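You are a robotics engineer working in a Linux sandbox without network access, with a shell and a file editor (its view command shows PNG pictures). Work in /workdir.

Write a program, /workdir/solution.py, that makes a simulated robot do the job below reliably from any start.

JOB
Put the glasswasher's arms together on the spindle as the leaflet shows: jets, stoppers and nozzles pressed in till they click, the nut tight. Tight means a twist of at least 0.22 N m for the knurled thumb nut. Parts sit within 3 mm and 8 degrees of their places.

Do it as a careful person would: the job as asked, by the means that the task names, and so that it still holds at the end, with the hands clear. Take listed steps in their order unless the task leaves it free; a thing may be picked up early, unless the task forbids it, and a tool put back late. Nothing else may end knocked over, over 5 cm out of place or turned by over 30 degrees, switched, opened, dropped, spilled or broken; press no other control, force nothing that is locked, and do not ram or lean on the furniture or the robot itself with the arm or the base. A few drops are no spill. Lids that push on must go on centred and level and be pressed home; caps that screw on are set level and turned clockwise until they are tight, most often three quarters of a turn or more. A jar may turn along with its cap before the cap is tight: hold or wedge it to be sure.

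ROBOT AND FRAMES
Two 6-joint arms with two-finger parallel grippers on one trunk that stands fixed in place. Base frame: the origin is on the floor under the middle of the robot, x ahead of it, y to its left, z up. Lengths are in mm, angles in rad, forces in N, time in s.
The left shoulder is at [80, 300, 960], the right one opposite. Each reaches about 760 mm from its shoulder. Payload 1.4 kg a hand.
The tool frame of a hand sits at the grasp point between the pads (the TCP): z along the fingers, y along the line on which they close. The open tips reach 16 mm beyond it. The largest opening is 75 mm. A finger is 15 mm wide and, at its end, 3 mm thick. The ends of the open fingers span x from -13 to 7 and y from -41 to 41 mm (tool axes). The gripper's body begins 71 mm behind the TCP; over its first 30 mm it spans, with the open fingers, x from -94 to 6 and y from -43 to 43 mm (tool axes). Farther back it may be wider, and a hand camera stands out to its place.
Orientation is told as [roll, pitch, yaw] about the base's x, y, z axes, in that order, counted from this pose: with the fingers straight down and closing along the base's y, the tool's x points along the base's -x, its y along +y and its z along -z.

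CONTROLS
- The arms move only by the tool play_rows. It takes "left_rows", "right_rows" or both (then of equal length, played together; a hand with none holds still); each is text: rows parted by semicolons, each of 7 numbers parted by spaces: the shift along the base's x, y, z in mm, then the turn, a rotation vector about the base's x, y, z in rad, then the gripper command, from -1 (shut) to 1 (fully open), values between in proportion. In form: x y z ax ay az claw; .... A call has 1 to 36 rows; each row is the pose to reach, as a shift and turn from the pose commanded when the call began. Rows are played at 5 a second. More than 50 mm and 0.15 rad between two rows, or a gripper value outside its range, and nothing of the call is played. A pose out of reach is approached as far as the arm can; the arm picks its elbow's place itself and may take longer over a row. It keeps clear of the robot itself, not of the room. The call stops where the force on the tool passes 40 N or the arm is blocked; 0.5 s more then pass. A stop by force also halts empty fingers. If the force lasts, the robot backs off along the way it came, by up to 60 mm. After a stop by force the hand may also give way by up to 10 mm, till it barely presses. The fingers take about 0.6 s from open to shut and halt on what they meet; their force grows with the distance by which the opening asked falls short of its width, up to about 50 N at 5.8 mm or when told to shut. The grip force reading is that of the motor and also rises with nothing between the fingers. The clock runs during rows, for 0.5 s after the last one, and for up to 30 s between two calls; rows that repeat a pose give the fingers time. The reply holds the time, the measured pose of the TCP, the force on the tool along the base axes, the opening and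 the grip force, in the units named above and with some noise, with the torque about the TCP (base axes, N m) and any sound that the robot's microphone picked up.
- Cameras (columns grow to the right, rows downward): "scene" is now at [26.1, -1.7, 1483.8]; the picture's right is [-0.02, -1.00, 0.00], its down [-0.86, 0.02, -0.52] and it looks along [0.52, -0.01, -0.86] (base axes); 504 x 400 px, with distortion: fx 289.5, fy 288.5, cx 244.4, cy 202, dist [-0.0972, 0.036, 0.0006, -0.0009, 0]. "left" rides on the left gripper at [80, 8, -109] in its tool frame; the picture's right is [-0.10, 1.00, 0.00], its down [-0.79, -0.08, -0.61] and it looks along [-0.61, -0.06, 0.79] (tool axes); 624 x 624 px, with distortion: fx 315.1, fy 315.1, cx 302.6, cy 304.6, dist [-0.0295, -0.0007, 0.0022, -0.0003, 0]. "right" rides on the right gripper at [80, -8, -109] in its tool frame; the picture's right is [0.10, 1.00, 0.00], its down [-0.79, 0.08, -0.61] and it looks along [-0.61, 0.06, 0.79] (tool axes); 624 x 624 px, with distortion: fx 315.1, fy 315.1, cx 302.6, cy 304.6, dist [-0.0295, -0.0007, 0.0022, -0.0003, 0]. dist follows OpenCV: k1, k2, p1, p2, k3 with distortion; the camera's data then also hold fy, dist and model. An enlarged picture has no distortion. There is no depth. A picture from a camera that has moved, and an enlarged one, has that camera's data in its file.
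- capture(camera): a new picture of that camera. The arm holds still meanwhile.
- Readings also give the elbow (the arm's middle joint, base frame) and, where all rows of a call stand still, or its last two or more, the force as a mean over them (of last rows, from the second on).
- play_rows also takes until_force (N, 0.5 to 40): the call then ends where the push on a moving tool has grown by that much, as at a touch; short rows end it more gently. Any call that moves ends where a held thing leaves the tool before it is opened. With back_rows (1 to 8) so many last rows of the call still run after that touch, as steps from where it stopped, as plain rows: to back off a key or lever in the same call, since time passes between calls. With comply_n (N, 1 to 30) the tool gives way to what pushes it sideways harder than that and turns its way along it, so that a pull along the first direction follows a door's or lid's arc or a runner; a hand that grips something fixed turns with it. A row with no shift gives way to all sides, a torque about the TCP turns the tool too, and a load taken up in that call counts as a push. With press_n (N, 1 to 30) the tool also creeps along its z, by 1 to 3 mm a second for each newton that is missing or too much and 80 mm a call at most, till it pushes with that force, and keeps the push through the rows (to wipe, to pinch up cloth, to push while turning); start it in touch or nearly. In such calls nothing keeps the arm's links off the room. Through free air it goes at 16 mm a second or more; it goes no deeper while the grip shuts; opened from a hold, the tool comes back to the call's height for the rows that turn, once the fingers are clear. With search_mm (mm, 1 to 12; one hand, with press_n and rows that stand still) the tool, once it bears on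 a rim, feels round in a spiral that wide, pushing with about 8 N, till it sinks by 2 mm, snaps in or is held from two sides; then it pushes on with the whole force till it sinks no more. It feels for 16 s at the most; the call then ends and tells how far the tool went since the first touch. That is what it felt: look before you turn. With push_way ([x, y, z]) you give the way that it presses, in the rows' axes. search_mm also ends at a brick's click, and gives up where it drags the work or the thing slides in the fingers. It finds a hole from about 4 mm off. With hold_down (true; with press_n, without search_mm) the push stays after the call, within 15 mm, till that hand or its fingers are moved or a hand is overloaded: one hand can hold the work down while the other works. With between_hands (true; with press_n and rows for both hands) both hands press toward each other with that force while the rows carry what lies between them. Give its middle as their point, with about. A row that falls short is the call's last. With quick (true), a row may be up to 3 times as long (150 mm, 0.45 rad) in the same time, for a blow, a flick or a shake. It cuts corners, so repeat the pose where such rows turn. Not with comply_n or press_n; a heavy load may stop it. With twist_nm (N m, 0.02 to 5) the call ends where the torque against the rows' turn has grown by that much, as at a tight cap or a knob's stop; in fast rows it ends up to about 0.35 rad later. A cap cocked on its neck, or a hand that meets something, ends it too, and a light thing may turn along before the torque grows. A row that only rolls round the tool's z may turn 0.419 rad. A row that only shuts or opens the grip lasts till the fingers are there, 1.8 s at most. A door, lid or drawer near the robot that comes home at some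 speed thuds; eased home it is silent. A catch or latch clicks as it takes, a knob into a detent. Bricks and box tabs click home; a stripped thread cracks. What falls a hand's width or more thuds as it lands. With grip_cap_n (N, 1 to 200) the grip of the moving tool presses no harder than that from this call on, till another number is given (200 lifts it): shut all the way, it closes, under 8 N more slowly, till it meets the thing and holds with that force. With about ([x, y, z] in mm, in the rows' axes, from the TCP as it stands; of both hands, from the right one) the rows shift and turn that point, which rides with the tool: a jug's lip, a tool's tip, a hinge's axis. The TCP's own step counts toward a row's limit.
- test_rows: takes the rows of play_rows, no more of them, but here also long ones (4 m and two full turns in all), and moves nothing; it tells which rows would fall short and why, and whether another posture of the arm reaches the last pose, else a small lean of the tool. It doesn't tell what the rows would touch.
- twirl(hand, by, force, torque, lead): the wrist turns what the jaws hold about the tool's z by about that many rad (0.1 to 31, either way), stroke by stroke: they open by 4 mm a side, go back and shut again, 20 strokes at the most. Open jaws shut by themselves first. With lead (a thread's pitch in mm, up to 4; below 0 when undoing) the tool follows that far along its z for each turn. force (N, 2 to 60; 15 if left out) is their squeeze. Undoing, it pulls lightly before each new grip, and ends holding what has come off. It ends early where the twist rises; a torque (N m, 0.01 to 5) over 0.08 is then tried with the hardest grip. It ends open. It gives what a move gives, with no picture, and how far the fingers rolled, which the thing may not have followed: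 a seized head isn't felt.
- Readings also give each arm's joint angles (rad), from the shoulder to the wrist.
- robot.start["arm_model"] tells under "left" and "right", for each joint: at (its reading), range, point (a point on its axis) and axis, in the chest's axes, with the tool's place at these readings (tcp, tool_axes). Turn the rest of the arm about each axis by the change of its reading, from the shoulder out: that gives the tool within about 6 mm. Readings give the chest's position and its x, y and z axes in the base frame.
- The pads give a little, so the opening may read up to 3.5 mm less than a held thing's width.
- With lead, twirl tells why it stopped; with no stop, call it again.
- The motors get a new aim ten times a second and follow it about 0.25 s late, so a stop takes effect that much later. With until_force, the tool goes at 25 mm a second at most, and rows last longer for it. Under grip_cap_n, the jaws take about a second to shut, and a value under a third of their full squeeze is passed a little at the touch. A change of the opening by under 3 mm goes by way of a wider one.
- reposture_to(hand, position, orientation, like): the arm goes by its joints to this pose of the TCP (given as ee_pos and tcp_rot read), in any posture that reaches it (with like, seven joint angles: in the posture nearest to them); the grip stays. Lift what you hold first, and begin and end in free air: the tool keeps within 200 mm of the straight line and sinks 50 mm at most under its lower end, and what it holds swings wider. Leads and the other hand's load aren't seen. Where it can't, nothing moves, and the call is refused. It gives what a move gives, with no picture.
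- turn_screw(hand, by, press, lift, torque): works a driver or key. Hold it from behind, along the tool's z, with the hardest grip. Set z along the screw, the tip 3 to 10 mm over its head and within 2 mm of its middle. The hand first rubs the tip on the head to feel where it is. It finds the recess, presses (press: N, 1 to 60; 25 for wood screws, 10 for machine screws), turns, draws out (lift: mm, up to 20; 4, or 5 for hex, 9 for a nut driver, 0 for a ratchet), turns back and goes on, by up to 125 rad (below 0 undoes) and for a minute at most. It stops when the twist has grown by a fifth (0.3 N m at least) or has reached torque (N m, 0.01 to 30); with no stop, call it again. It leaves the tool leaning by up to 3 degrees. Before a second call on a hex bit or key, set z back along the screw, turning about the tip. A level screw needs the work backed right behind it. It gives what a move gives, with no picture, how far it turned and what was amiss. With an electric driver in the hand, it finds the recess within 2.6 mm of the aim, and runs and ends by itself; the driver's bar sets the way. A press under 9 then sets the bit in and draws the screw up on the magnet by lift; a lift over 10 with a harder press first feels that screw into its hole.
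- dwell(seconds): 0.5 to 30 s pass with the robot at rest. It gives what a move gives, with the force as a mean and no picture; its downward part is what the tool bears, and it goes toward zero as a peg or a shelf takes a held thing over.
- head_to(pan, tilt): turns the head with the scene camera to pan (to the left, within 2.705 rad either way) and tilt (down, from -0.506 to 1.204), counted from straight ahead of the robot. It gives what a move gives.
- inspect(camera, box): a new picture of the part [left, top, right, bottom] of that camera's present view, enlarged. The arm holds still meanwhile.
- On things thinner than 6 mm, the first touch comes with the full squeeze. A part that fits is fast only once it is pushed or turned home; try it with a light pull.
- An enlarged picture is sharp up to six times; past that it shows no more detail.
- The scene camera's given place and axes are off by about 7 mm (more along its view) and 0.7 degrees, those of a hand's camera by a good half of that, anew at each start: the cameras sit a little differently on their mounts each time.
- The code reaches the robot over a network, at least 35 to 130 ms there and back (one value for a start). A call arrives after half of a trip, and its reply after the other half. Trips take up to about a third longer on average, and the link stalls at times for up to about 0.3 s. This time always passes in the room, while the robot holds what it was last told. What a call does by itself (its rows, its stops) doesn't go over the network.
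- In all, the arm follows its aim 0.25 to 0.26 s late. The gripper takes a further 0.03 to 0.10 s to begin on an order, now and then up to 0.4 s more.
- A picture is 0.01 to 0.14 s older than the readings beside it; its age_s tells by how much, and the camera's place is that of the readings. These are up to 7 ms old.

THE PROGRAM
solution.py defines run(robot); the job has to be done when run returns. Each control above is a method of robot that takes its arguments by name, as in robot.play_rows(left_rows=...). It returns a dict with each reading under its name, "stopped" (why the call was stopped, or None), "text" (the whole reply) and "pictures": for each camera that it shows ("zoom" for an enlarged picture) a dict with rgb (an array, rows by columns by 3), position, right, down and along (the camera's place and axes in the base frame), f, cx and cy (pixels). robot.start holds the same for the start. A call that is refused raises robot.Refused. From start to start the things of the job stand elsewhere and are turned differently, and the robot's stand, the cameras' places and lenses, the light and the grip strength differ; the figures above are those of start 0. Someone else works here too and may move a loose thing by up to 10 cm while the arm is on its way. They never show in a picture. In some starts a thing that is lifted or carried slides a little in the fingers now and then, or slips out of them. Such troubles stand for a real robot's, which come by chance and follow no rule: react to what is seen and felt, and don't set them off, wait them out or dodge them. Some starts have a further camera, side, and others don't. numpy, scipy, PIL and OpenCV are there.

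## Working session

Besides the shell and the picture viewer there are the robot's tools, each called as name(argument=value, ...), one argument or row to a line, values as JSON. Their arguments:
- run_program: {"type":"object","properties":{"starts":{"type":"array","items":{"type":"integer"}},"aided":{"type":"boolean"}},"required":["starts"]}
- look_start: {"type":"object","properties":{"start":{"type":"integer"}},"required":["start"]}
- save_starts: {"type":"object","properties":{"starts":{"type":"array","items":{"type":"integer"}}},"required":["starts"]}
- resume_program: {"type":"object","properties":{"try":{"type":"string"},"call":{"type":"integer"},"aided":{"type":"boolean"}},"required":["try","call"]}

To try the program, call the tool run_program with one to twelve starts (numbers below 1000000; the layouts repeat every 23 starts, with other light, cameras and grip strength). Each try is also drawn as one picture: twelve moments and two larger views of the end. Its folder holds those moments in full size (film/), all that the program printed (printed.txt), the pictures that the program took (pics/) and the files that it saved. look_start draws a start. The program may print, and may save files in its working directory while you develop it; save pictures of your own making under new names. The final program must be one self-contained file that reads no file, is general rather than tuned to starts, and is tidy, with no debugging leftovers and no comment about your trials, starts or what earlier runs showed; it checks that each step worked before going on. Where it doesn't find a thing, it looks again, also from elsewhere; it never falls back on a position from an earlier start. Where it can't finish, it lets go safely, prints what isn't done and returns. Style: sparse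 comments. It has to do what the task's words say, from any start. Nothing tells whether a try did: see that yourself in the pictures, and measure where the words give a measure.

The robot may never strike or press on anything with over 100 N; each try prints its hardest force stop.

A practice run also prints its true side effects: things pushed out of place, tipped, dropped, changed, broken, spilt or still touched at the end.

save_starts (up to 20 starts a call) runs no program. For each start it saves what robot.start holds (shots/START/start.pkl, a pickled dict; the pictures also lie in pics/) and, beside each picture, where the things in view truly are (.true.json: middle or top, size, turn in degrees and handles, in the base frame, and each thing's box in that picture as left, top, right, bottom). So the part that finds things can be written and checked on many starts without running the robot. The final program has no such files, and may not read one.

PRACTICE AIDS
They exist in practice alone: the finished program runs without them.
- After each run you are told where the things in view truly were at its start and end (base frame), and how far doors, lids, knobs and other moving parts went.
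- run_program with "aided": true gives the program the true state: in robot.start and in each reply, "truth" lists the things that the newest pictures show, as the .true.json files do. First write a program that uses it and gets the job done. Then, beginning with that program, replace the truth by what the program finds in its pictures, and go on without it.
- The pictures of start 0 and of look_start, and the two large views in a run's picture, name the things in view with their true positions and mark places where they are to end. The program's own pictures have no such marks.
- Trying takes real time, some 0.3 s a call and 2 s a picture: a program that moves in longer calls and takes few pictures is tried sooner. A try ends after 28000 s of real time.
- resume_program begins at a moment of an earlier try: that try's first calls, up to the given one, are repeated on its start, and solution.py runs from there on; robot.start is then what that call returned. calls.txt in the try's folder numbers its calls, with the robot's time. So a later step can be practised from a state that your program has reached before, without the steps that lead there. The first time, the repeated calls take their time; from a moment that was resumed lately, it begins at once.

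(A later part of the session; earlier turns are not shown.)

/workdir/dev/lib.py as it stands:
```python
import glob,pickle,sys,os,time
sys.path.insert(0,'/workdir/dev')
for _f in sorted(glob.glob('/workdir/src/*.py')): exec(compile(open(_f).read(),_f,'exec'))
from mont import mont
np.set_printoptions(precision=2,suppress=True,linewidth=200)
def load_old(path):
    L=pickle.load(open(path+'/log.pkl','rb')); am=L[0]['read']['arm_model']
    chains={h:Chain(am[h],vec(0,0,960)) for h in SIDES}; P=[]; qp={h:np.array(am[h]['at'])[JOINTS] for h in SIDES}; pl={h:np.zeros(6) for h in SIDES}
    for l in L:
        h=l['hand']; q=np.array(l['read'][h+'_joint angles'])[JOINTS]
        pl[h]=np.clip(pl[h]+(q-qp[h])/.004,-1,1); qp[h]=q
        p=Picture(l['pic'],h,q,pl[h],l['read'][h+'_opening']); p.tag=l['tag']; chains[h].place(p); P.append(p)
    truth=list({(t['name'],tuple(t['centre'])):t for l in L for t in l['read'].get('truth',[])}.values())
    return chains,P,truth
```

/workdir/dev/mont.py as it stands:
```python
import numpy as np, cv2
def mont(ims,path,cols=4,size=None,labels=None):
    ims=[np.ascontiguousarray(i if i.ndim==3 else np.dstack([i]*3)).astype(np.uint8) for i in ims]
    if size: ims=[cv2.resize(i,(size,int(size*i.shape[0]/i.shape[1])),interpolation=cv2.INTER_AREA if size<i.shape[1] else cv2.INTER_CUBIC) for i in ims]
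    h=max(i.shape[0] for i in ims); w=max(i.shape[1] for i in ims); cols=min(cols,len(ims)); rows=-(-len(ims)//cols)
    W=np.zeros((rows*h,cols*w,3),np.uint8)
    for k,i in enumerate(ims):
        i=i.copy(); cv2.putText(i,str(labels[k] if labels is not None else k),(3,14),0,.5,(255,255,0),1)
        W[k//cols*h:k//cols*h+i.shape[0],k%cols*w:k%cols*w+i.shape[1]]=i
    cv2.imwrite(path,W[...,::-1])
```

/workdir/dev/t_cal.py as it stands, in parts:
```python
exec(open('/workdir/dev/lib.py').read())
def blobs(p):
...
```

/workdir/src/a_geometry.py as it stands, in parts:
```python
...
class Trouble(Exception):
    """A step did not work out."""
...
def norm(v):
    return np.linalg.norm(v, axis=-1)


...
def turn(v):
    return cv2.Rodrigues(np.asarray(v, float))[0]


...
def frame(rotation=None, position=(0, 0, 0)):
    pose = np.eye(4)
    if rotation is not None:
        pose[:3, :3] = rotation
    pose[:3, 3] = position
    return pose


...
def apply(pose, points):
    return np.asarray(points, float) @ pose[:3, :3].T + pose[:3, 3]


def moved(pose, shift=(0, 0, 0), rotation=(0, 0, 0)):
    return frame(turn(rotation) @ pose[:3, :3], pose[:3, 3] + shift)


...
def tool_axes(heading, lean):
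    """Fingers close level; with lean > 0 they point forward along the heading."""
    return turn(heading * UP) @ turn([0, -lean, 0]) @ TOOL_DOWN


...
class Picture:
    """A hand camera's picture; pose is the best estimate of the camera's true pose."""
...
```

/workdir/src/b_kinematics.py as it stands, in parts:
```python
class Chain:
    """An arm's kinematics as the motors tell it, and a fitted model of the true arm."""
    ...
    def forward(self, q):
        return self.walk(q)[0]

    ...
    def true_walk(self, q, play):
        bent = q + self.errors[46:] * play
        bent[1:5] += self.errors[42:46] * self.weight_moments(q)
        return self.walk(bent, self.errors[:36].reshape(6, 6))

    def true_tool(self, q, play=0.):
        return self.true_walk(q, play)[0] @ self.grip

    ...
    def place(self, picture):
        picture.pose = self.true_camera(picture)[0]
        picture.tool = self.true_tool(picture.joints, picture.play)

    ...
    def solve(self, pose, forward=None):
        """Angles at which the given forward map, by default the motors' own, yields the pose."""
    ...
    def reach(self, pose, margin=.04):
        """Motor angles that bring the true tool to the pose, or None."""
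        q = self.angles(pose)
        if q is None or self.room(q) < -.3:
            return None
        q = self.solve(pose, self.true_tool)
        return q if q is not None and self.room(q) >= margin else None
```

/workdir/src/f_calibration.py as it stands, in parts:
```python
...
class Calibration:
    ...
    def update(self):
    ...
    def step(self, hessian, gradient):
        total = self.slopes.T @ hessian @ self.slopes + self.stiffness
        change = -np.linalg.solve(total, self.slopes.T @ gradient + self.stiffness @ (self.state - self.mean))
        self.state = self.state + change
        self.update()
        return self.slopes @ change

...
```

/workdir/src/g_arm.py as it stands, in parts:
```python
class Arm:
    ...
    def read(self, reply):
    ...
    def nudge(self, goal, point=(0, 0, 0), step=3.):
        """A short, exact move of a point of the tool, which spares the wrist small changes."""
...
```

```bash
cd /workdir; cut -c1-130 runs/015_start15/out.txt | head -80 | awk 'NR>15' | sed 's/\] \[[^]]*\] \[\([^]]*\)\].*/] \1/' | head -45; tail -32 runs/015_start15/out.txt
```

```text
far [10.05 -2.98 11.68 -0.64 -2.58 -0.25]  -0.  -2. -49.  -2.   7.  -5.
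  0 -18 [-3.54  0.72  5.85 -0.39 -0.1  -0.14]  -0. -27. -26.  -2.  -0.  -0.
  0 -26 [ -1.98  -0.37 -12.84  -0.32   1.63  -0.33]  -0. -36.  13.   7.  -0.  -0.
  0 -32 [-1.43  0.92 -6.95 -0.36  0.82 -0.21] -0. 13. -1. -1. -0. -0.
  0 -34 [-0.65  0.87 -1.89 -0.29  0.45 -0.23] -3.  8.  0.  0. -0. -0.
far [-0.32 -3.7   1.8  -0.25  0.06 -0.33]  3. -2.  4.  6. -0. -6.
  1 -18 [ 1.32  1.79  7.2   0.11 -0.58 -0.02] -4.  9.  7.  7. -0. -7.
  1 -26 [ 0.51  2.93  0.76  0.1  -0.17 -0.18]  1.  1. -0. -2. -0. -0.
  1 -32 [-0.81 -0.86 -0.79 -0.16 -0.02 -0.29] -2.  3. -9. -7. -0. -1.
  1 -34 [ 0.08 -1.21 -0.14 -0.25 -0.   -0.05] -2.  0.  0. -0. -0. -0.
far [ 0.28  1.15 -1.52  0.22  0.31  0.01] -1.  7.  4. -4. -5. -1.
  0 -18 [-1.33 -0.09 -2.52  0.26  0.65  0.16]  -1. -10.   4.   5.  -0.  -0.
  0 -26 [ 0.73 -0.37  1.05  0.25 -0.2   0.15] -0.  0.  1. -1. -0. -0.
  0 -32 [ 0.23  0.91  1.8   0.3  -0.31  0.27] -0.  7. -3. -2. -0. -0.
  0 -34 [-0.74 -0.14 -0.74  0.26 -0.21  0.15]  -0.   4. -10. -10.  -0.  -0.
far [ 7.73 -1.11 11.84  0.2  -1.87  0.22]   2.  -5. -50. -12.   2.   3.
  1 -18 [-2.75 -0.76  8.51  0.13 -0.24  0.57]   1. -30. -21.   1.  -0.  -0.
  1 -26 [ -3.68   0.7  -18.33  -0.03   2.27   0.55]  -2. -46.  18.  11.  -0.  -0.
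  1 -32 [-1.18  1.25 -6.48 -0.02  0.9   0.26]  0. 18. 13.  9. -0. -0.
  1 -34 [-0.43  0.63 -0.17  0.01  0.17  0.21]  0.  1.  2.  3. -0. -0.
far [ 1.18  1.83  1.8   0.55 -0.2  -0.14]  -1.   0.   8.  -7. -11.   2.
  0 -18 [ 0.08  0.19  5.02  0.59 -0.44  0.1 ] -0.  0.  3.  5. -0. -0.
  0 -26 [ 0.02 -0.61  0.99  0.25 -0.35 -0.06] -0.  5. -8. -8.  4. -0.
  0 -32 [ 0.24 -0.76  1.92  0.05 -0.15  0.  ]  0.  4.  1.  2. -0. -0.
  0 -34 [ 0.34 -0.44 -0.23  0.07 -0.27  0.01]  0.  0. -7. -9. -0. -0.
far [-0.25  0.83  0.46  0.17  0.41  0.36]  -1. -10. -20. -19.   1.   1.
  1 -18 [ 2.07 -2.65 10.7  -0.06 -0.95  0.31]   0. -15.  13.   9.  -0.  -0.
  1 -26 [-1.72  0.23 -8.02  0.29  0.57  0.25]  -0. -10. -14. -13.  -0.  -0.
  1 -32 [-1.    1.67 -1.89  0.18  0.51  0.18] -1.  0.  0.  0. -0. -0.
  1 -34 [ 1.35  0.77  0.39  0.09 -0.14  0.14]  0.  0.  7.  1. -0. -0.
far [-1.78 -2.27 -4.67 -0.22  0.58 -0.56]  3.  8. -7. -7.  4.  1.
  0 -18 [ 0.27  1.04  1.28 -0.08  0.08  0.05] -2. -0.  4.  5. -0. -0.
  0 -26 [ 0.13  0.78 -0.06 -0.2  -0.25  0.15] -1.  4. -7. -8. -0. -0.
  0 -32 [-0.44  0.79 -0.38 -0.13  0.26  0.27]  0. -2.  1.  3. -0. -0.
  0 -34 [ 0.16  0.57  0.15 -0.08  0.19  0.22]  0. -2.  0.  4. -0. -0.
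far [ 0.95 -1.75  0.1   0.25 -0.03 -0.43]  3.  1.  2. -2. -4.  1.
  1 -18 [ 0.44 -0.05  1.47  0.34 -0.13  0.54]  1.  1.  1.  1. -0. -0.
  1 -26 [-0.04  2.17  0.15  0.23  0.2   0.76]  1. -2.  5.  6. -0. -0.
  1 -32 [-0.32  0.49 -0.84  0.31 -0.07  0.31]  1.  1. -6. -7. -0. -0.
  1 -34 [-0.28  0.26 -0.02  0.28  0.1   0.25]  0.  0. -1. -0. -0. -0.
far [ 7.99 -0.47 11.76  0.11 -2.11  0.44]   0.  -1. -39.  -1.   1.   6.
  0 -18 [-4.43 -0.4   8.18 -0.1   0.05  0.39]  -0. -31. -25.   5.  -0.  -0.
  0 -26 [ -2.99   0.07 -16.12  -0.23   1.88   0.33]  -0. -39.  14.   9.  -0.  -0.
  0 -32 [ -1.76   0.62 -11.42  -0.09   1.26   0.24] -3. 26. 11.  5. -0. -0.
  0 -34 [ 0.01 -0.3   0.11 -0.09 -0.05  0.11]  0. -2. -5. -4. -0. -0.
hover [ 4.11 -0.62  5.26 -0.1  -0.44  0.01] [ 4. 16. 10. 11. 13. 12.] [-0.  4. 16. 11. -3. -1.] [0.4 0.4 1.1] [-0.04  0.02 -0.03] None
touch [-0.5   0.16  3.55  0.07 -0.16 -0.17] [ 4. 16. 10. 11. 13. 12.] [-0. 12. -5.  3. -0. -0.] [-1.2  0.8  7.2] [ 0.    0.04 -0.02] None
[0, 0, -10] [-2.49, 1.52, 17.03] [-0.07 -0.04 -0.03] [-0.  1. -3.  7. -4. -0.] lag [ -4.  67.  42.   3.  -4. -12.] tau [-0.24  6.46  2.86  0.    0.23 -0.07]
[0, 0, -25] [-3.49, 1.93, 32.34] [-0.13 -0.17 -0.01] [-0.  8.  8. 10. -8.  2.] lag [ -4. 138.  76.  33.   6. -15.] tau [-0.26 12.6   6.06  0.39  0.36 -0.09]
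[4, 0, -25] [-5.14, 1.41, 31.41] [-0.11 -0.15  0.05] [ 3.  9.  1.  8. -7.  2.] lag [  1. 126.  64. -12.  -9. -15.] tau [ 0.22 11.93  5.29  0.01  0.15 -0.06]
[0, 4, -25] [-3.21, -0.6, 33.84] [-0.13 -0.12  0.03] [  5.   8.   8.  10. -13.   2.] lag [ 10. 143.  84.  52. -22.  -5.] tau [ 0.72 13.51  6.94  0.77 -0.04  0.03]
[0, 0, -25] [-3.8, 2.19, 33.65] [-0.16 -0.18  0.  ] [-0.  9.  8.  9. -8.  2.] lag [ -4. 137.  76.  34.   6. -15.] tau [-0.32 13.06  6.21  0.35  0.39 -0.1 ]
[0, 0, 0] [-2.04, 1.01, 9.88] [-0.02 -0.04  0.  ] [-2.  0. -2.  2. -6. -0.] lag [ -2.  15.  12. -14.  -6. -12.] tau [-0.09  3.62  1.41 -0.15  0.11 -0.04]
hover [ 1.35  0.31  3.75 -0.07 -0.43 -0.29] [ 4. 18. 12. 13. 13. 12.] [ 0. 10. -3. -2.  0.  3.] [0.5 1.2 0.7] [0.04 0.08 0.  ] None
touch [-2.77  1.49  3.28  0.66  0.36 -0.35] [ 4. 18. 12. 13. 13. 12.] [-2. 15. -5. 18. -0. -0.] [-1.7  1.8  6.8] [-0.03  0.05 -0.03] None
[0, 0, -10] [-5.22, 1.63, 19.14] [-0.06 -0.02 -0.01] [ -5.   1.   3.  -3. -18.   1.] lag [  1.  69.  41.  39.  24. -13.] tau [ 0.15  6.78  2.62  0.56  0.43 -0.08]
[0, 0, -25] [-8.42, 2.69, 34.64] [-0.16 -0.22  0.03] [ -4.   7.  25. -18. -32.   5.] lag [ -0. 141.  68. 126.  58. -18.] tau [ 0.21 12.5   5.18  1.26  0.8  -0.13]
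[4, 0, -25] [-10.25, 2.03, 34.09] [-0.18 -0.16 -0.01] [ -5.   7.  19. -21. -30.   3.] lag [  8. 131.  54.  87.  43. -16.] tau [ 0.77 11.97  4.45  0.88  0.56 -0.1 ]
[0, 4, -25] [-10.31, 0.45, 37.66] [-0.05 -0.04  0.03] [ -6.  -3.  25. -36. -33.   1.] lag [ 21. 155.  77. 165.  25.  -5.] tau [ 1.41 13.6   5.64  1.37  0.38 -0.04]
[0, 0, -25] [-1.59, 2.22, 2.72] [ 0.01  0.02 -0.01] [-12.  -4.  24. -37. -28.   1.] lag [  7. 152.  68. 146.  53. -13.] tau [-0.65  0.6  -0.33 -0.31  0.34 -0.1 ]
[0, 0, 0] [-2.47, 1.2, 0.87] [-0.03  0.07  0.  ] [ -15.    4. -118. -223.  -22.   -3.] lag [ 10.  14. 130. 210.  16. -10.] tau [-0.09 -0.24 -0.96 -0.57  0.07 -0.05]
hover [ 4.73 -1.44  3.12  0.08 -1.29  0.2 ] [ 4. 19. 11. 13. 13. 10.] [ 0.  1.  6. -8. 11.  3.] [-0.3 -0.1  1.5] [ 0.04 -0.01  0.02] None
touch [ 0.04  1.06  3.57  0.69 -0.25  0.08] [ 4. 19. 11. 13. 13. 10.] [-2.  8.  2. 12. -0. -0.] [-1.4  1.6  5.2] [-0.03 -0.04  0.04] None
[0, 0, -10] [-0.8, -0.54, 14.35] [-0.05 -0.07  0.05] [-2.  1.  3.  1. -5.  1.] lag [ -2.  69.  35. -11.  52.   8.] tau [ 0.32  5.77  2.85 -0.03  0.84 -0.02]
[0, 0, -25] [-2.01, -0.86, 28.62] [-0.1  -0.23  0.09] [ -9.  15.  10.   6. -34.  -1.] lag [  5. 132.  67. -12. 133.  10.] tau [ 0.62 11.4   5.51 -0.17  1.67 -0.06]
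[4, 0, -25] [-4.08, -1.35, 28.33] [-0.06 -0.21  0.11] [ -9.  11.   4.   3. -33.   1.] lag [ 12. 126.  56. -52. 115.   0.] tau [ 1.13 10.94  4.83 -0.56  1.4  -0.12]
[0, 4, -25] [-2.18, -4.39, 30.3] [-0.13 -0.28  0.11] [ -8.  15.   9.   8. -38.   2.] lag [ 24. 137.  78.  11. 106.  11.] tau [ 2.07 12.44  6.5   0.23  1.23  0.02]
[0, 0, -25] [-3.11, -0.53, 29.07] [-0.1  -0.25  0.07] [-12.  18.   6.   9. -42.   2.] lag [  7. 129.  71. -15. 141.   7.] tau [ 0.65 11.34  5.16 -0.45  1.66 -0.11]
[0, 0, 0] [-0.57, -1.05, 7.96] [-0.01 -0.11  0.  ] [-14.  10.  -3.   2. -40.   2.] lag [ 10.   9.  15. -15.  53.   6.] tau [0.5  3.26 1.69 0.05 0.34 0.  ]
hover [ 0.73 -0.74  3.21 -0.04 -0.16 -0.06] [ 4. 20. 13. 15. 13. 10.] [-1.  5.  3.  6. -1. -3.] [-0.2 -0.3  1.2] [0.06 0.04 0.02] None
touch [-0.79  0.18  3.07 -0.12  0.17 -0.09] [ 4. 20. 13. 15. 13. 10.] [-0.  8. -0. 10. -0. -0.] [0.1 0.2 4.4] [0.08 0.03 0.  ] None
[0, 0, -10] [-1.01, 1.81, 15.44] [ 0.01 -0.1  -0.01] [ 5. -0.  4. -2. 16.  1.] lag [ -2.  72.  37.   3. -29.   7.] tau [-0.57  6.04  2.91  0.09 -0.45  0.04]
[0, 0, -25] [-1.29, 3.82, 30.53] [-0.07 -0.26 -0.05] [14.  9. 17. -5. 29. -0.] lag [-12. 140.  68.  29. -76.   8.] tau [-1.35 12.08  6.01  0.34 -0.8   0.05]
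[4, 0, -25] [-4.0, 3.3, 29.24] [-0.08 -0.19 -0.07] [16. 10. 10. -8. 35.  1.] lag [ -5. 129.  54. -17. -94.  16.] tau [-0.68 11.01  4.71 -0.32 -1.    0.17]
[0, 4, -25] [-1.48, 1.44, 30.64] [-0.09 -0.3  -0.05] [22. 10. 18. -7. 37. -1.] lag [   0.  143.   72.   45. -118.   10.] tau [-0.37 12.24  6.24  0.47 -1.23  0.07]
[0, 0, -25] [-1.29, 3.96, 30.03] [-0.06 -0.28 -0.01] [18. 11. 17. -6. 40.  1.] lag [-16. 139.  68.  30. -87.   8.] tau [-1.4  11.86  5.88  0.31 -0.76  0.05]
[0, 0, 0] [-1.23, 2.38, 9.26] [-0.04 -0.11 -0.01] [17.  4.  4. -9. 48.  2.] lag [-14.  16.   9.  -5. -39.   7.] tau [-0.76  3.41  1.35 -0.19 -0.09  0.05]
```

```bash
cd /workdir
cat > solution.py <<'E'
exec(open('/workdir/dev/lib.py').read())
class A2(Arm):
    def send(self,aims,claw=None,**o):
        r=super().send(aims,claw,**o); self.exact=self.aim.copy(); return r
    def follow(self,*a,**k):
        b=self.band.copy(); q0=self.q; r=super().follow(*a,**k); self.aim=self.exact; self.band=b
        self.log.append((q0,a[0][-1],self.aim,self.q,self.way.copy())); return r
def run(robot):
  out=open('out.txt','w'); rng=np.random.default_rng(0); logs={}
  for h,sg in SIDES.items():
    a=A2(robot,h); a.log=logs[h]=[]; a.aim=np.array(robot.start[h+'_joint angles'])[JOINTS]
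    def rep(tag,goal):
        print(tag,gap(a.pose,goal)*[1,1,1,57,57,57],a.q[1:4],a.way.astype(int),((a.aim-a.q)*1000).round(0),a.reply['stopped'],[k for k in a.reply if 'reach' in k],file=out,flush=True)
    n=0
    while n<16:
        goal=frame(tool_axes(rng.uniform(-1,1),rng.uniform(.1,.6)),[rng.uniform(350,600),sg*rng.uniform(280,480),rng.uniform(860,900)])
        if a.chain.reach(goal,.08) is None or a.chain.reach(moved(goal,[0,0,-40]),.08) is None: continue
        n+=1
        a.follow([a.chain.reach(goal)]); rep('far',goal)
        for dz in(-18,-26,-32):
            g=moved(goal,dz*UP); a.nudge(g); rep(f'  {dz}',g)
  pickle.dump(logs,open('lag.pkl','wb'))
E
```

```text
(no output)
```

run_program(
  starts=[15],
)

```text
start 15: the program ran to its end; ended at 344 s after 128 calls; force stops 0; side effects: none; picture: runs/016_start15/film.png
truly, at the start (base frame, mm): plastic wash arm middle [527.0, 254.0, 753.0], turned -6.0 degrees; spacer sleeve middle [471.0, 491.0, 755.0], turned -122.0 degrees; steel rinse arm middle [523.0, 358.0, 751.0], turned 0.0 degrees; bearing bush middle [438.0, 116.0, 746.0], turned -148.0 degrees; bearing bush middle [620.0, 417.0, 746.0], turned 81.0 degrees; knurled thumb nut middle [657.0, -40.0, 749.0], turned 51.0 degrees; yellow wash jet middle [529.0, -115.0, 748.0], turned -176.0 degrees; blue wash jet middle [606.0, -76.0, 751.0], turned 130.0 degrees; blue wash jet middle [447.0, -124.0, 751.0], turned -161.0 degrees; blue wash jet middle [519.0, 120.0, 753.0], turned 19.0 degrees; yellow wash jet middle [383.0, -197.0, 751.0], turned 80.0 degrees; end stopper middle [576.0, -403.0, 749.0], turned -64.0 degrees; end stopper middle [371.0, -308.0, 749.0], turned -27.0 degrees; red rinse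 nozzle middle [497.0, -102.0, 751.0], turned -110.0 degrees; red rinse nozzle middle [395.0, -128.0, 751.0], turned 158.0 degrees; red rinse nozzle middle [648.0, -193.0, 751.0], turned 165.0 degrees
truly, at the end (base frame, mm): plastic wash arm middle [527.0, 254.0, 753.0], turned -6.0 degrees; spacer sleeve middle [471.0, 491.0, 755.0], turned -122.0 degrees; steel rinse arm middle [523.0, 358.0, 751.0], turned 0.0 degrees; bearing bush middle [438.0, 116.0, 746.0], turned -148.0 degrees; bearing bush middle [620.0, 417.0, 746.0], turned 81.0 degrees; knurled thumb nut middle [657.0, -40.0, 749.0], turned 51.0 degrees; yellow wash jet middle [529.0, -115.0, 748.0], turned -176.0 degrees; blue wash jet middle [606.0, -76.0, 751.0], turned 130.0 degrees; blue wash jet middle [447.0, -124.0, 751.0], turned -161.0 degrees; blue wash jet middle [519.0, 120.0, 753.0], turned 19.0 degrees; yellow wash jet middle [383.0, -197.0, 751.0], turned 80.0 degrees; end stopper middle [576.0, -403.0, 749.0], turned -64.0 degrees; end stopper middle [371.0, -308.0, 749.0], turned -27.0 degrees; red rinse nozzle middle [648.0, 105.0, 751.0], turned 89.0 degrees; red rinse nozzle middle [497.0, -102.0, 751.0], turned -110.0 degrees; red rinse nozzle middle [395.0, -128.0, 751.0], turned 158.0 degrees
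```

```bash
cd /workdir; cut -c1-150 runs/016_start15/out.txt | sed 's/ None \[\]//; s/  */ /g' | head -64
```

```text
far [-1.62 0.58 -0.67 -0.15 0.39 -0.02] [0.13 2.04 0.75] [-1 -1 1 -1 -1 -1] [ -8. -20. 17. -18. -13. -13.]
 -18 [-2.14 0.28 -2.18 -0.19 0.87 0.12] [0.16 2.08 0.68] [-1 1 1 -1 -1 -1] [ -8. 10. 19. -21. -13. -10.]
 -26 [-3.27 0.08 -4.08 -0.22 0.97 0.18] [0.18 2.11 0.65] [-1 1 1 -1 -1 -1] [ -7. 10. 12. -15. -13. -9.]
 -32 [-3.03 0.27 -3.38 -0.22 0.97 0.18] [0.19 2.12 0.62] [-1 1 1 -1 -1 -1] [ -8. 11. 15. -18. -13. -9.]
far [-0.72 0.48 -0.45 -0.35 -0.03 -0.07] [0.75 1.11 1.06] [-1 1 -1 1 -1 -1] [ -7. 26. -31. 22. -17. -13.]
 -18 [-1.65 0.73 -0.11 -0.25 0.16 -0.03] [0.76 1.17 1. ] [-1 1 1 -1 -1 -1] [ -6. 26. 7. -9. -16. -12.]
 -26 [-0.92 0.56 0.49 -0.28 0.05 0.04] [0.77 1.19 0.97] [-1 1 1 -1 -1 -1] [ -7. 26. 9. -11. -15. -10.]
 -32 [-1.29 0.17 -0.02 -0.25 0.16 -0.03] [0.77 1.21 0.95] [-1 1 1 -1 -1 -1] [ -6. 25. 10. -12. -15. -10.]
far [-2.18 0.36 -2.95 0.17 0.61 0.23] [0.41 1.79 0.5 ] [ 1 -1 1 -1 1 1] [ 5. -23. 14. -15. 15. 13.]
 -18 [-2.43 -1.13 -1.64 0.08 0.71 -0.05] [0.44 1.83 0.44] [ 1 1 1 -1 1 1] [ -4. 16. 18. -23. 12. 12.]
 -26 [-1.59 1.06 -1.34 0.08 0.72 0.01] [0.45 1.84 0.41] [ 1 1 1 -1 1 1] [ 3. 15. 23. -27. 10. 7.]
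 -32 [-2.11 0.8 -1.94 0.01 0.63 -0.06] [0.46 1.85 0.39] [-1 1 1 -1 1 1] [ -4. 16. 18. -22. 9. 7.]
far [-1.52 0.66 -0.04 -0.12 0.04 0.32] [0.87 0.96 1.19] [-1 1 -1 1 -1 1] [ -6. 28. -35. 21. -12. 14.]
 -18 [-1.15 0.75 -0.74 0.09 0.29 0.15] [0.88 1.01 1.13] [-1 1 1 -1 -1 1] [ -6. 19. 16. -15. -10. 12.]
 -26 [-0.94 0.28 0.56 -0.08 -0.04 0.06] [0.88 1.04 1.1 ] [-1 1 1 -1 -1 1] [ -7. 28. 6. -8. -11. 11.]
 -32 [-1.31 0.09 -0.24 0.07 0.13 -0.06] [0.88 1.05 1.08] [-1 1 1 -1 -1 1] [ -5. 24. 10. -12. -10. 10.]
far [-3.52 -0.59 -6.99 0.24 0.9 -0.21] [0.76 1.24 0.55] [ 1 -1 1 -1 -1 -1] [ 7. -25. 7. -12. -10. -11.]
 -18 [-1.75 1.29 -0.18 0.12 0.42 0.19] [0.77 1.27 0.5 ] [ 1 1 1 -1 -1 -1] [ 5. 20. 16. -22. -9. -8.]
 -26 [-1.48 0.78 0.31 0.01 0.33 0.11] [0.78 1.29 0.47] [-1 1 1 -1 -1 -1] [ -4. 23. 16. -20. -11. -8.]
 -32 [-1.76 -0.01 0.2 -0.08 0.35 0.16] [0.79 1.3 0.45] [-1 1 1 -1 -1 -1] [ -6. 23. 15. -20. -11. -6.]
far [-1.36 0.52 -1.27 0.08 0.31 -0.02] [0.28 1.9 0.75] [-1 -1 1 1 -1 -1] [ -4. -20. 15. 12. -11. -10.]
 -18 [-2.48 1.11 -1.74 0.16 0.6 0.03] [0.31 1.95 0.68] [-1 1 1 -1 -1 -1] [ -5. 15. 15. -18. -12. -10.]
 -26 [-2.02 0.74 -2.34 0.24 0.7 -0.05] [0.32 1.96 0.65] [-1 1 1 -1 -1 -1] [ -4. 14. 17. -19. -11. -10.]
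 -32 [-3.16 1.36 -3.84 0.3 0.84 -0.02] [0.34 1.98 0.63] [-1 1 1 -1 -1 -1] [ -4. 13. 12. -16. -11. -10.]
far [ 4.68 -2.03 11.15 -0.43 -1.5 0.13] [1.05 0.63 1.09] [ 1 1 -1 1 1 1] [ 5. 23. 15. 4. 12. 13.]
 -18 [ 0.51 0.53 12.49 -0.31 -1.02 0.23] [1.01 0.76 1. ] [ 1 -1 1 -1 1 1] [ 4. 11. 9. -14. 12. 13.]
 -26 [-0.99 0.42 0.51 0.05 0.01 -0.08] [1.04 0.8 0.96] [-1 1 1 -1 1 1] [-2. 26. 5. -9. 10. 8.]
 -32 [-0.78 0.25 1.31 0. -0.09 -0.08] [1.04 0.82 0.94] [-1 1 1 -1 1 1] [-2. 29. 5. -9. 10. 9.]
far [-1.11 -0.79 -4.26 0.18 0.52 -0.1 ] [0.65 1.39 0.86] [ 1 -1 1 -1 -1 -1] [ 7. -28. 16. -12. -8. -9.]
 -18 [-1.01 0.21 0.37 0.07 0.29 -0.07] [0.66 1.43 0.8 ] [ 1 1 1 -1 -1 -1] [ 5. 18. 20. -20. -10. -11.]
 -26 [-1.47 0.82 -0.62 0.01 0.34 0.03] [0.67 1.45 0.77] [ 1 1 1 -1 -1 -1] [ 4. 20. 15. -17. -11. -11.]
 -32 [-1.07 0.51 -0.13 0.07 0.29 0.09] [0.67 1.46 0.76] [-1 1 1 -1 -1 -1] [ -3. 20. 18. -19. -9. -9.]
far [-0.26 -0.54 -0.69 -0.28 0.14 -0.16] [0.7 1.21 1.08] [ 1 1 -1 1 -1 -1] [ 3. 17. -18. 12. -16. -12.]
 -18 [-1.41 0.93 -1. -0.04 0.18 0.04] [0.71 1.27 1.01] [ 1 1 1 -1 -1 -1] [ 5. 22. 11. -10. -11. -11.]
 -26 [-1.01 0.55 0.3 -0.12 0.1 0.18] [0.72 1.29 0.98] [-1 1 1 -1 -1 -1] [ -4. 23. 13. -14. -12. -8.]
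 -32 [-0.78 0.34 -0.41 -0.12 0.1 0.18] [0.72 1.31 0.96] [-1 1 1 -1 -1 -1] [ -7. 22. 14. -13. -12. -8.]
far [-0.86 -0.28 -5.65 -0.08 1.08 -0.15] [1.1 0.58 1.29] [ 1 1 -1 1 1 1] [ 4. -13. 22. -14. 9. 7.]
 -18 [ 0.29 0.6 4.79 -0.04 -0.01 -0.13] [1.06 0.69 1.2 ] [ 1 -1 1 -1 1 1] [ 5. -23. 46. -35. 9. 6.]
 -26 [ 0.73 0.26 5.59 -0.02 -0.54 -0.14] [1.04 0.75 1.14] [-1 -1 1 -1 1 1] [ -3. -7. 15. -14. 9. 7.]
 -32 [-1.5 0.25 -0.65 -0.01 0.37 -0.13] [1.06 0.78 1.12] [-1 1 1 -1 1 1] [ -3. 19. 15. -17. 10. 7.]
far [-2.88 2. -6.3 0.24 1. 0.38] [0.83 1.14 0.93] [-1 -1 1 -1 1 1] [ -7. -29. 13. -15. 15. 13.]
 -18 [-1.47 0.01 -0.09 0.24 0.39 -0.2 ] [0.84 1.18 0.87] [-1 1 1 -1 1 1] [ -6. 18. 19. -22. 13. 7.]
 -26 [-1.36 -0.38 0.3 0.25 0.16 -0.26] [0.84 1.2 0.84] [-1 1 1 -1 1 1] [ -5. 23. 14. -16. 14. 6.]
 -32 [-0.95 -0.26 0.1 0.1 -0.02 -0.25] [0.85 1.22 0.82] [ 1 1 1 -1 1 1] [ 2. 24. 10. -11. 11. 6.]
far [-1.58 1.38 -1.59 -0.14 0.47 -0.06] [0.28 1.94 0.73] [-1 -1 1 -1 -1 -1] [ -9. -21. 13. -14. -16. -15.]
 -18 [-1.99 0.67 -1.56 0.12 0.72 0.04] [0.31 1.98 0.67] [-1 1 1 -1 -1 -1] [ -5. 13. 18. -21. -12. -10.]
 -26 [-2.35 0.8 -1.96 0.08 0.5 0.1 ] [0.32 2. 0.63] [-1 1 1 -1 -1 -1] [ -5. 18. 12. -14. -11. -8.]
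 -32 [-2. 1.01 -1.86 0.18 0.71 0.05] [0.34 2.01 0.61] [-1 1 1 -1 -1 -1] [ -5. 14. 18. -20. -11. -10.]
far [-1. 0.34 -1.56 0.03 0.35 -0.19] [0.43 1.75 0.53] [-1 1 -1 -1 -1 -1] [ -5. 17. -20. -14. -14. -13.]
 -18 [-1.88 1.22 -1.45 0.16 0.62 -0.24] [0.46 1.79 0.47] [-1 1 1 -1 -1 -1] [ -6. 19. 16. -20. -15. -14.]
 -26 [-2.14 1.26 -1.76 0.09 0.48 -0.3 ] [0.47 1.81 0.43] [-1 1 1 -1 -1 -1] [ -6. 21. 10. -13. -15. -15.]
 -32 [-2.49 1.29 -2.46 0.25 0.64 -0.24] [0.48 1.82 0.42] [-1 1 1 -1 -1 -1] [ -5. 18. 12. -17. -13. -14.]
far [-0.28 -0.23 0.05 0.16 -0.17 -0.19] [0.61 1.43 0.86] [ 1 1 -1 1 1 -1] [ 6. 22. -23. 17. 14. -12.]
 -18 [-2.94 1.01 -2.4 0.04 0.43 0.02] [0.63 1.48 0.8 ] [ 1 1 1 -1 1 -1] [ 4. 22. 6. -10. 8. -9.]
 -26 [-2.31 0.83 -0.9 0.17 0.64 -0.01] [0.64 1.49 0.79] [ 1 1 1 -1 1 -1] [ 4. 18. 18. -23. 9. -10.]
 -32 [-1.69 0.56 -1.91 -0.05 0.38 -0.02] [0.65 1.51 0.76] [ 1 1 1 -1 1 -1] [ 3. 20. 11. -12. 7. -10.]
far [-0.76 -0.96 0.25 -0.13 0.04 0.07] [0.82 1.05 0.86] [ 1 1 -1 1 1 1] [ 5. 22. -22. 13. 9. 13.]
 -18 [-1.3 1.05 1.13 0.08 0.2 0.05] [0.83 1.11 0.8 ] [ 1 1 1 -1 1 1] [ 5. 23. 19. -19. 11. 9.]
 -26 [-1.27 0.47 1.33 0.03 0.3 -0.07] [0.84 1.12 0.78] [-1 1 1 -1 1 1] [ -3. 22. 20. -23. 10. 8.]
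 -32 [-2.92 -0.42 -2.16 0.01 0.67 -0.22] [0.84 1.15 0.75] [-1 1 1 -1 1 1] [ -5. 20. 11. -18. 9. 7.]
far [-1.65 0.79 -1.27 0.16 0.54 0.23] [0.24 1.91 0.96] [-1 -1 1 1 -1 -1] [ -5. -23. 19. 4. -14. -6.]
 -18 [-1.6 1.1 -2.45 0.04 0.42 0.34] [0.26 1.96 0.88] [ 1 1 1 -1 -1 -1] [ 2. 13. 15. -14. -14. -4.]
 -26 [-1.63 1.63 -1.95 0.14 0.53 0.32] [0.28 1.97 0.86] [ 1 1 1 -1 -1 -1] [ 1. 16. 15. -18. -14. -5.]
 -32 [-1.59 1.09 -2.46 0.26 0.67 0.38] [0.29 1.98 0.84] [-1 1 1 -1 -1 -1] [ -2. 11. 20. -22. -13. -2.]
```

```bash
cd /workdir; cat > src/g_arm.py <<'E'


class Arm:
    """Moves one arm. Its soft joints trail the command by a lag of friction, which is learnt and made up for."""

    STIFFNESS = vec(80, 80, 80, 10, 10, 10)  # N m per rad
    BAND = vec(5, 20, 16, 15, 12, 10) / 1000

    def __init__(self, robot, side):
        self.robot, self.side = robot, side
        self.chain = Chain(robot.start["arm_model"][side], np.array(robot.start["chest position"]))
        self.ahead, self.behind = self.BAND.copy(), -self.BAND
        self.claw, self.way, self.lost = 1., np.zeros(6), False
        self.read(robot.start)
        self.aim = self.q

    def read(self, reply):
        roll, pitch, yaw = reply[self.side + "_tcp_rot"]
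        axes = turn(yaw * UP) @ turn([0, pitch, 0]) @ turn([roll, 0, 0]) @ TOOL_DOWN
        joints = np.array(reply[self.side + "_joint angles"])[JOINTS]
        finer = self.chain.solve(frame(axes, reply[self.side + "_ee_pos"]))
        self.q = joints if finer is None or np.abs(finer - joints).max() > .05 else finer
        self.opening = reply[self.side + "_opening"]
        self.force = np.array(reply.get(self.side + "_mean force", reply[self.side + "_ft_force"]))
        self.torque = np.array(reply[self.side + "_torque"])
        self.reply = reply

    @property
    def pose(self):
        return self.chain.true_tool(self.q, self.way)

    def wait(self, seconds):
        self.read(self.robot.dwell(seconds=seconds))

    def send(self, aims, claw=None, **options):
        """Plays commanded joint angles as rows; tells why the call was stopped, if it was."""
        self.claw = self.claw if claw is None else claw
        for first in range(0, len(aims), 36):
            origin = self.chain.forward(self.aim)
            rows = [[*gap(self.chain.forward(aim), origin), self.claw] for aim in aims[first:first + 36]]
            text = "; ".join(" ".join(f"{value:.5f}" for value in row) for row in rows)
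            self.read(self.robot.play_rows(**{self.side + "_rows": text}, **options))
            self.aim = aims[first + len(rows) - 1]
            self.lost |= any("out of reach" in key for key in self.reply)
            if self.reply["stopped"]:
                self.aim, self.lost = self.q, True
                break
        return self.reply["stopped"]

    def resync(self):
        """After a stop the command is no longer known; this sets it anew, in free air."""
        if self.lost:
            pose = self.chain.forward(self.q)
            angles = Rotation.from_matrix(pose[:3, :3] @ TOOL_DOWN).as_euler("xyz")
            try:
                self.robot.reposture_to(hand=self.side, position=pose[:3, 3].tolist(), orientation=angles.tolist(),
                                        like=np.insert(self.q, 2, 0).tolist())
                self.aim, self.lost = self.q, False
                self.wait(.5)
            except self.robot.Refused:
                pass

    def rows_to(self, start, end, step):
        """Even joint steps in which the tool goes no farther than step."""
        count = int(np.abs(end - start)[:3].max() / .12) + 1
        while True:
            path = np.linspace(start, end, count + 1)
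            poses = [self.chain.forward(q) for q in path]
            worst = max(max(norm(g[:3]) / step, norm(g[3:]) / .14) for g in map(gap, poses[1:], poses))
            if worst <= 1:
                return list(path[1:])
            count = max(count + 1, int(count * worst))

    def follow(self, path, step=45., rest=2, claw=None, free=True, **options):
        """Takes the joints through these angles, each led by its lag, and eases out."""
        aims, last, way = [self.aim], self.q, np.zeros(6)
        for q in path:
            moves = np.abs(q - last) > .0007
            way = np.where(moves, np.sign(q - last), way)
            last = np.where(moves, q, last)
            lead = np.select([way > 0, way < 0], [self.ahead, self.behind], self.aim - self.q)
            if len(aims) == 1 and step < 45:
                aims += self.rows_to(self.aim, self.q + lead, 45.)
            aims += self.rows_to(aims[-1], last + lead, step)
        aims[-1:] = [aims[-1] + share * (aims[-2] - aims[-1]) for share in (.45, .18, .05, 0)]
        stopped = self.send(aims[1:] + aims[-1:] * rest, claw, **options)
        lag = self.aim - self.q
        self.way = np.where(np.abs(lag) > .3 * self.BAND, np.sign(lag), self.way)
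        if free and not self.lost:
            learn = .5 * (way == self.way) * (np.abs(lag) < 3 * self.BAND)
            self.ahead += learn * (way > 0) * (lag - self.ahead)
            self.behind += learn * (way < 0) * (lag - self.behind)
        return stopped

    def jacobian(self, point, q=None):
        _, axes, points, _ = self.chain.true_walk(self.q if q is None else q, self.way)
        return np.c_[np.cross(axes, point - points), axes].T

    def nudge(self, goal, point=(0, 0, 0), step=3., **options):
        """A short, exact move of a point of the tool, which spares the wrist small changes."""
        q = self.chain.reach(goal, -.02)
        if q is None:
            raise Trouble("out of reach")
        spared = (np.abs(q - self.q) < .012) & (np.arange(6) >= 4)
        q = np.where(spared, self.q, q)
        miss = apply(goal, point) - apply(self.chain.true_tool(q, self.way), point)
        q[:3] += np.linalg.solve(self.jacobian(apply(goal, point), q)[:3, :3], miss)
        return self.follow([q], step, **options)

    def line(self, end, start=None, step=15.):
        """Joint angles along a straight line of the true tool."""
        start = self.pose if start is None else start
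        whole = gap(end, start)
        count = int(max(norm(whole[:3]) / step, norm(whole[3:]) / .1)) + 1
        path = [self.chain.reach(moved(start, *np.split(whole * k / count, 2)), -.02) for k in range(1, count + 1)]
        if any(q is None for q in path):
            raise Trouble("out of reach")
        return path

    def glide(self, end, step=20., **options):
        return self.follow(self.line(end, step=step), step, **options)

    def set_opening(self, opening, **options):
        self.send([self.aim] * 3, float(np.clip(opening / 37.5 - 1, -1, 1)), **options)

    def look(self, window=None):
        """A picture of the hand camera, or of a window of its view."""
        if window is None:
            data = self.robot.capture(camera=self.side)["pictures"][self.side]
        else:
            data = self.robot.inspect(camera=self.side, box=window)["pictures"]["zoom"]
        picture = Picture(data, self.side, self.q, self.way, self.opening)
        self.chain.place(picture)
        return picture
E
cat > /tmp/a.py <<'E'
exec(open('/workdir/dev/lib.py').read())
chains,P,truth=load_old('runs/010_start9')
S=[p for p in P if p.tag=='survey']
ims=[]
for h in SIDES:
    med=np.median([p.rgb for p in P if p.side==h],0).astype(np.uint8); ims.append(med[::-1,::-1])
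mont(ims,'pics/m.png',cols=2,size=936)
E
python3 /tmp/a.py
```

```text
(no output)
```

View /workdir/pics/m.png

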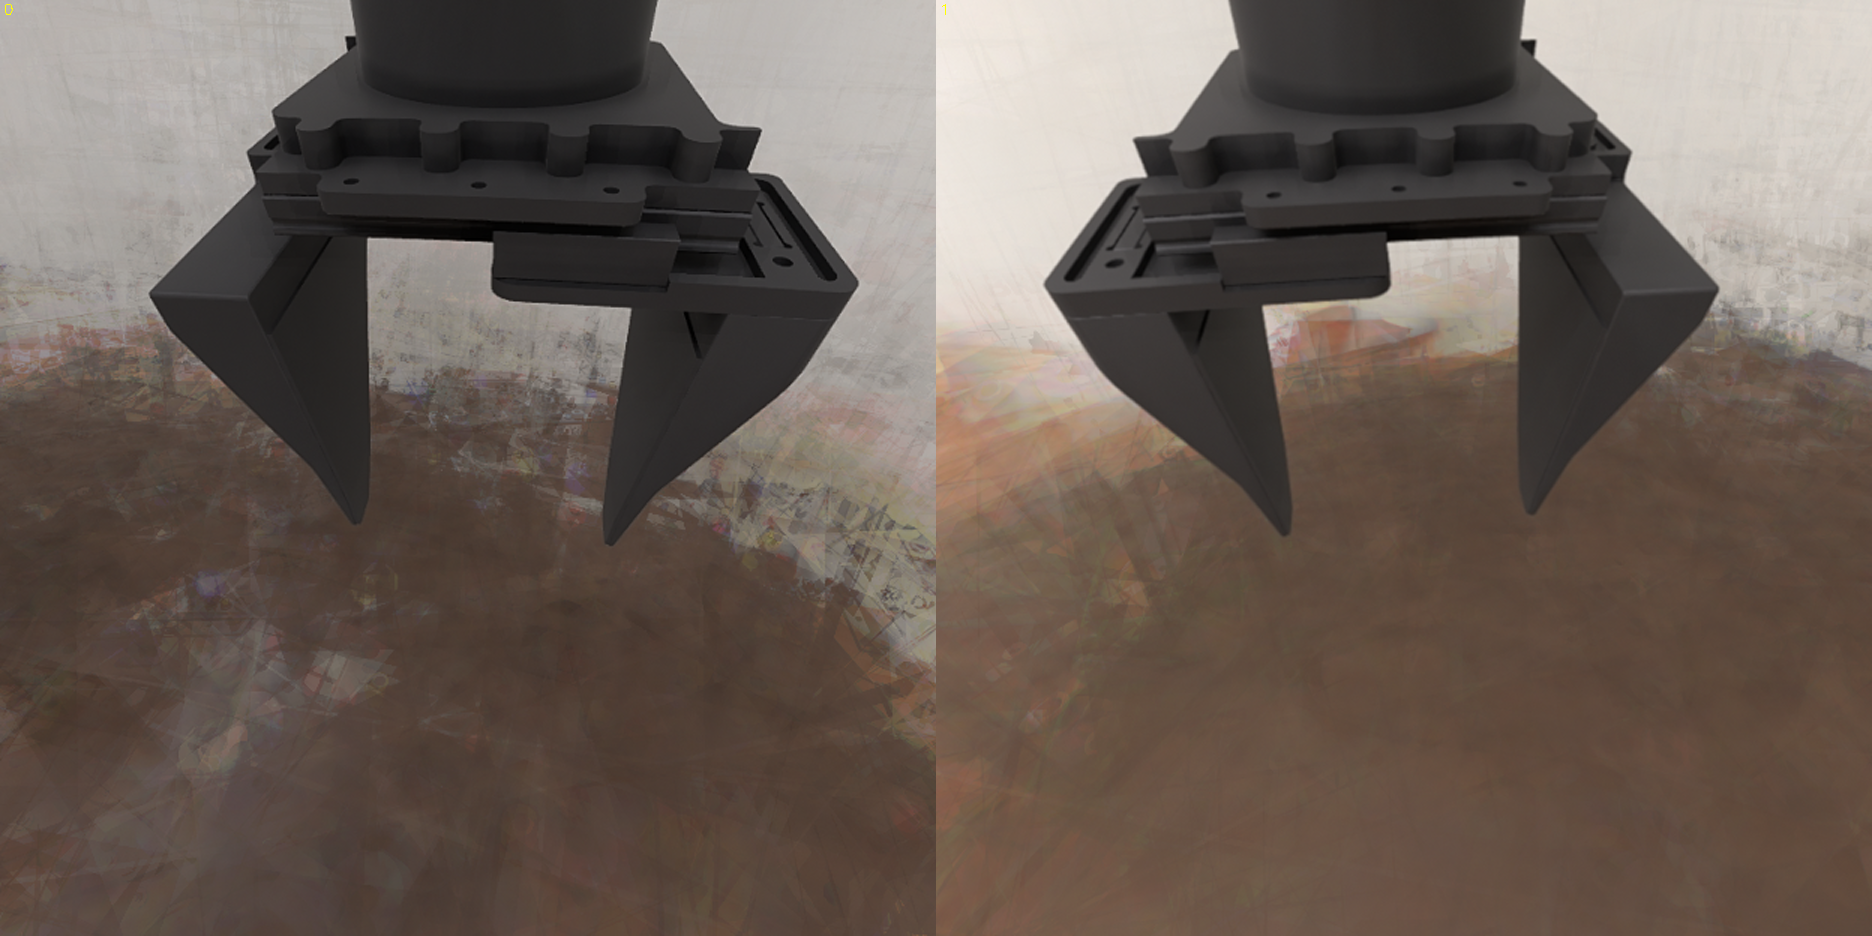

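```bash
cd /workdir; cat > solution.py <<'E'
exec(open('/workdir/dev/lib.py').read())
def run(robot):
    A={h:Arm(robot,h) for h in SIDES}; P=[]
    def go(h,pos,head,lean,**k):
        a=A[h]; q=a.chain.reach(frame(tool_axes(head*DEG,lean*DEG),pos)); assert q is not None,(h,pos); a.follow([q],**k)
    def shot(h,tag,w=None):
        p=A[h].look(w); p.tag=tag; p.other={o:A[o].pose for o in A}; P.append(p.__dict__)
    for h,sg in SIDES.items():
        go(h,[450,sg*560,1050],sg*35,65)
        for o in(75,40,10,0):
            A[h].set_opening(o); shot(h,f'own{o}')
            if h=='right': shot(h,f'zoom{o}',[170,230,480,540])
        A[h].set_opening(75)
    go('right',[400,-130,930],0,0)
    go('left',[400,60,1000],-75,40); shot('left','other')
    go('left',[400,60,900],-90,45); shot('left','other')
    go('right',[400,-130,930],-60,0);  shot('left','other')
    go('right',[400,-130,930],90,0);  shot('left','other')
    pickle.dump(P,open('P.pkl','wb'))
E
cat >> dev/lib.py <<'E'
def revive(ds):
    out=[]
    for d in ds:
        p=Picture.__new__(Picture); p.__dict__.update(d); out.append(p)
    return out
def loadP(path): return revive(pickle.load(open(path,'rb')))
def flip(im): return np.ascontiguousarray(im[::-1,::-1])
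E
python3 - <<'E'
exec(open('/workdir/dev/lib.py').read())
d=pickle.load(open('/workdir/shots/0/start.pkl','rb'))
for h,pos,a,b in (('right',[450,-560,1050],-35,65),('right',[400,-130,930],0,0),('left',[400,60,1000],-75,40),('left',[400,60,900],-90,45),('right',[400,-130,930],-60,0),('right',[400,-130,930],90,0)):
    print(Chain(d['arm_model'][h],vec(0,0,960)).reach(frame(tool_axes(a*DEG,b*DEG),pos)))
E
```

```text
[-0.57  0.    1.94  0.05  1.61  0.01]
[0.41 0.6  1.25 1.3  1.56 0.41]
[ 0.48  0.21  1.6   0.81  1.07 -0.69]
[ 0.42  0.35  1.83  0.57  0.86 -1.  ]
[0.35 0.45 1.47 1.22 1.57 1.39]
[ 0.56  0.52  1.37  1.25  1.56 -1.01]
```

run_program(
  starts=[0],
)

```text
start 0: the program ran to its end; ended at 43 s after 33 calls; force stops 0; side effects: none; picture: runs/017_start0/film.png
truly, at the start (base frame, mm): plastic wash arm middle [500.0, 148.0, 753.0], turned 8.0 degrees; spacer sleeve middle [442.0, 440.0, 755.0], turned -74.0 degrees; steel rinse arm middle [630.0, 358.0, 751.0], turned 77.0 degrees; bearing bush middle [511.0, 372.0, 746.0], turned -94.0 degrees; bearing bush middle [513.0, 267.0, 746.0], turned 79.0 degrees; knurled thumb nut middle [637.0, -158.0, 749.0], turned -1.0 degrees; yellow wash jet middle [621.0, -502.0, 751.0], turned -176.0 degrees; blue wash jet middle [364.0, -14.0, 751.0], turned -28.0 degrees; blue wash jet middle [359.0, -335.0, 751.0], turned 13.0 degrees; blue wash jet middle [500.0, -256.0, 751.0], turned -88.0 degrees; blue wash jet middle [386.0, -474.0, 751.0], turned 69.0 degrees; yellow wash jet middle [639.0, -398.0, 751.0], turned -26.0 degrees; end stopper middle [456.0, -219.0, 749.0], turned 151.0 degrees; end stopper middle [482.0, -534.0, 749.0], turned 93.0 degrees; red rinse nozzle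 middle [381.0, -75.0, 751.0], turned -131.0 degrees; red rinse nozzle middle [340.0, -251.0, 751.0], turned -149.0 degrees
truly, at the end (base frame, mm): plastic wash arm middle [500.0, 148.0, 753.0], turned 8.0 degrees; spacer sleeve middle [442.0, 440.0, 755.0], turned -74.0 degrees; steel rinse arm middle [630.0, 358.0, 751.0], turned 77.0 degrees; bearing bush middle [511.0, 372.0, 746.0], turned -94.0 degrees; bearing bush middle [513.0, 267.0, 746.0], turned 79.0 degrees; knurled thumb nut middle [637.0, -158.0, 749.0], turned -1.0 degrees; yellow wash jet middle [621.0, -502.0, 751.0], turned -176.0 degrees; blue wash jet middle [364.0, -14.0, 751.0], turned -28.0 degrees; blue wash jet middle [359.0, -335.0, 751.0], turned 13.0 degrees; blue wash jet middle [500.0, -256.0, 751.0], turned -88.0 degrees; blue wash jet middle [386.0, -474.0, 751.0], turned 69.0 degrees; yellow wash jet middle [639.0, -398.0, 751.0], turned -26.0 degrees; end stopper middle [456.0, -219.0, 749.0], turned 151.0 degrees; end stopper middle [482.0, -534.0, 749.0], turned 93.0 degrees; red rinse nozzle middle [381.0, -75.0, 751.0], turned -131.0 degrees; red rinse nozzle middle [340.0, -251.0, 751.0], turned -149.0 degrees
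```

```bash
cd /workdir; cat > /tmp/a.py <<'E'
exec(open('/workdir/dev/lib.py').read())
P=loadP('runs/017_start0/P.pkl'); print([(i,p.side,p.tag,p.opening) for i,p in enumerate(P)])
g=lambda im:(255*(im/255.)**.6).astype(np.uint8)
mont([g(flip(P[i].rgb)) for i in(0,1,3,12,13,14)],'pics/m.png',cols=3)
E
python3 /tmp/a.py
```

```text
[(0, 'right', 'own75', 75.1), (1, 'right', 'zoom75', 75.1), (2, 'right', 'own40', 40.1), (3, 'right', 'zoom40', 40.1), (4, 'right', 'own10', 9.9), (5, 'right', 'zoom10', 9.9), (6, 'right', 'own0', 0.1), (7, 'right', 'zoom0', 0.1), (8, 'left', 'own75', 75.1), (9, 'left', 'own40', 39.8), (10, 'left', 'own10', 9.8), (11, 'left', 'own0', 0.0), (12, 'left', 'other', 75.3), (13, 'left', 'other', 75.3), (14, 'left', 'other', 75.3), (15, 'left', 'other', 75.3)]
```

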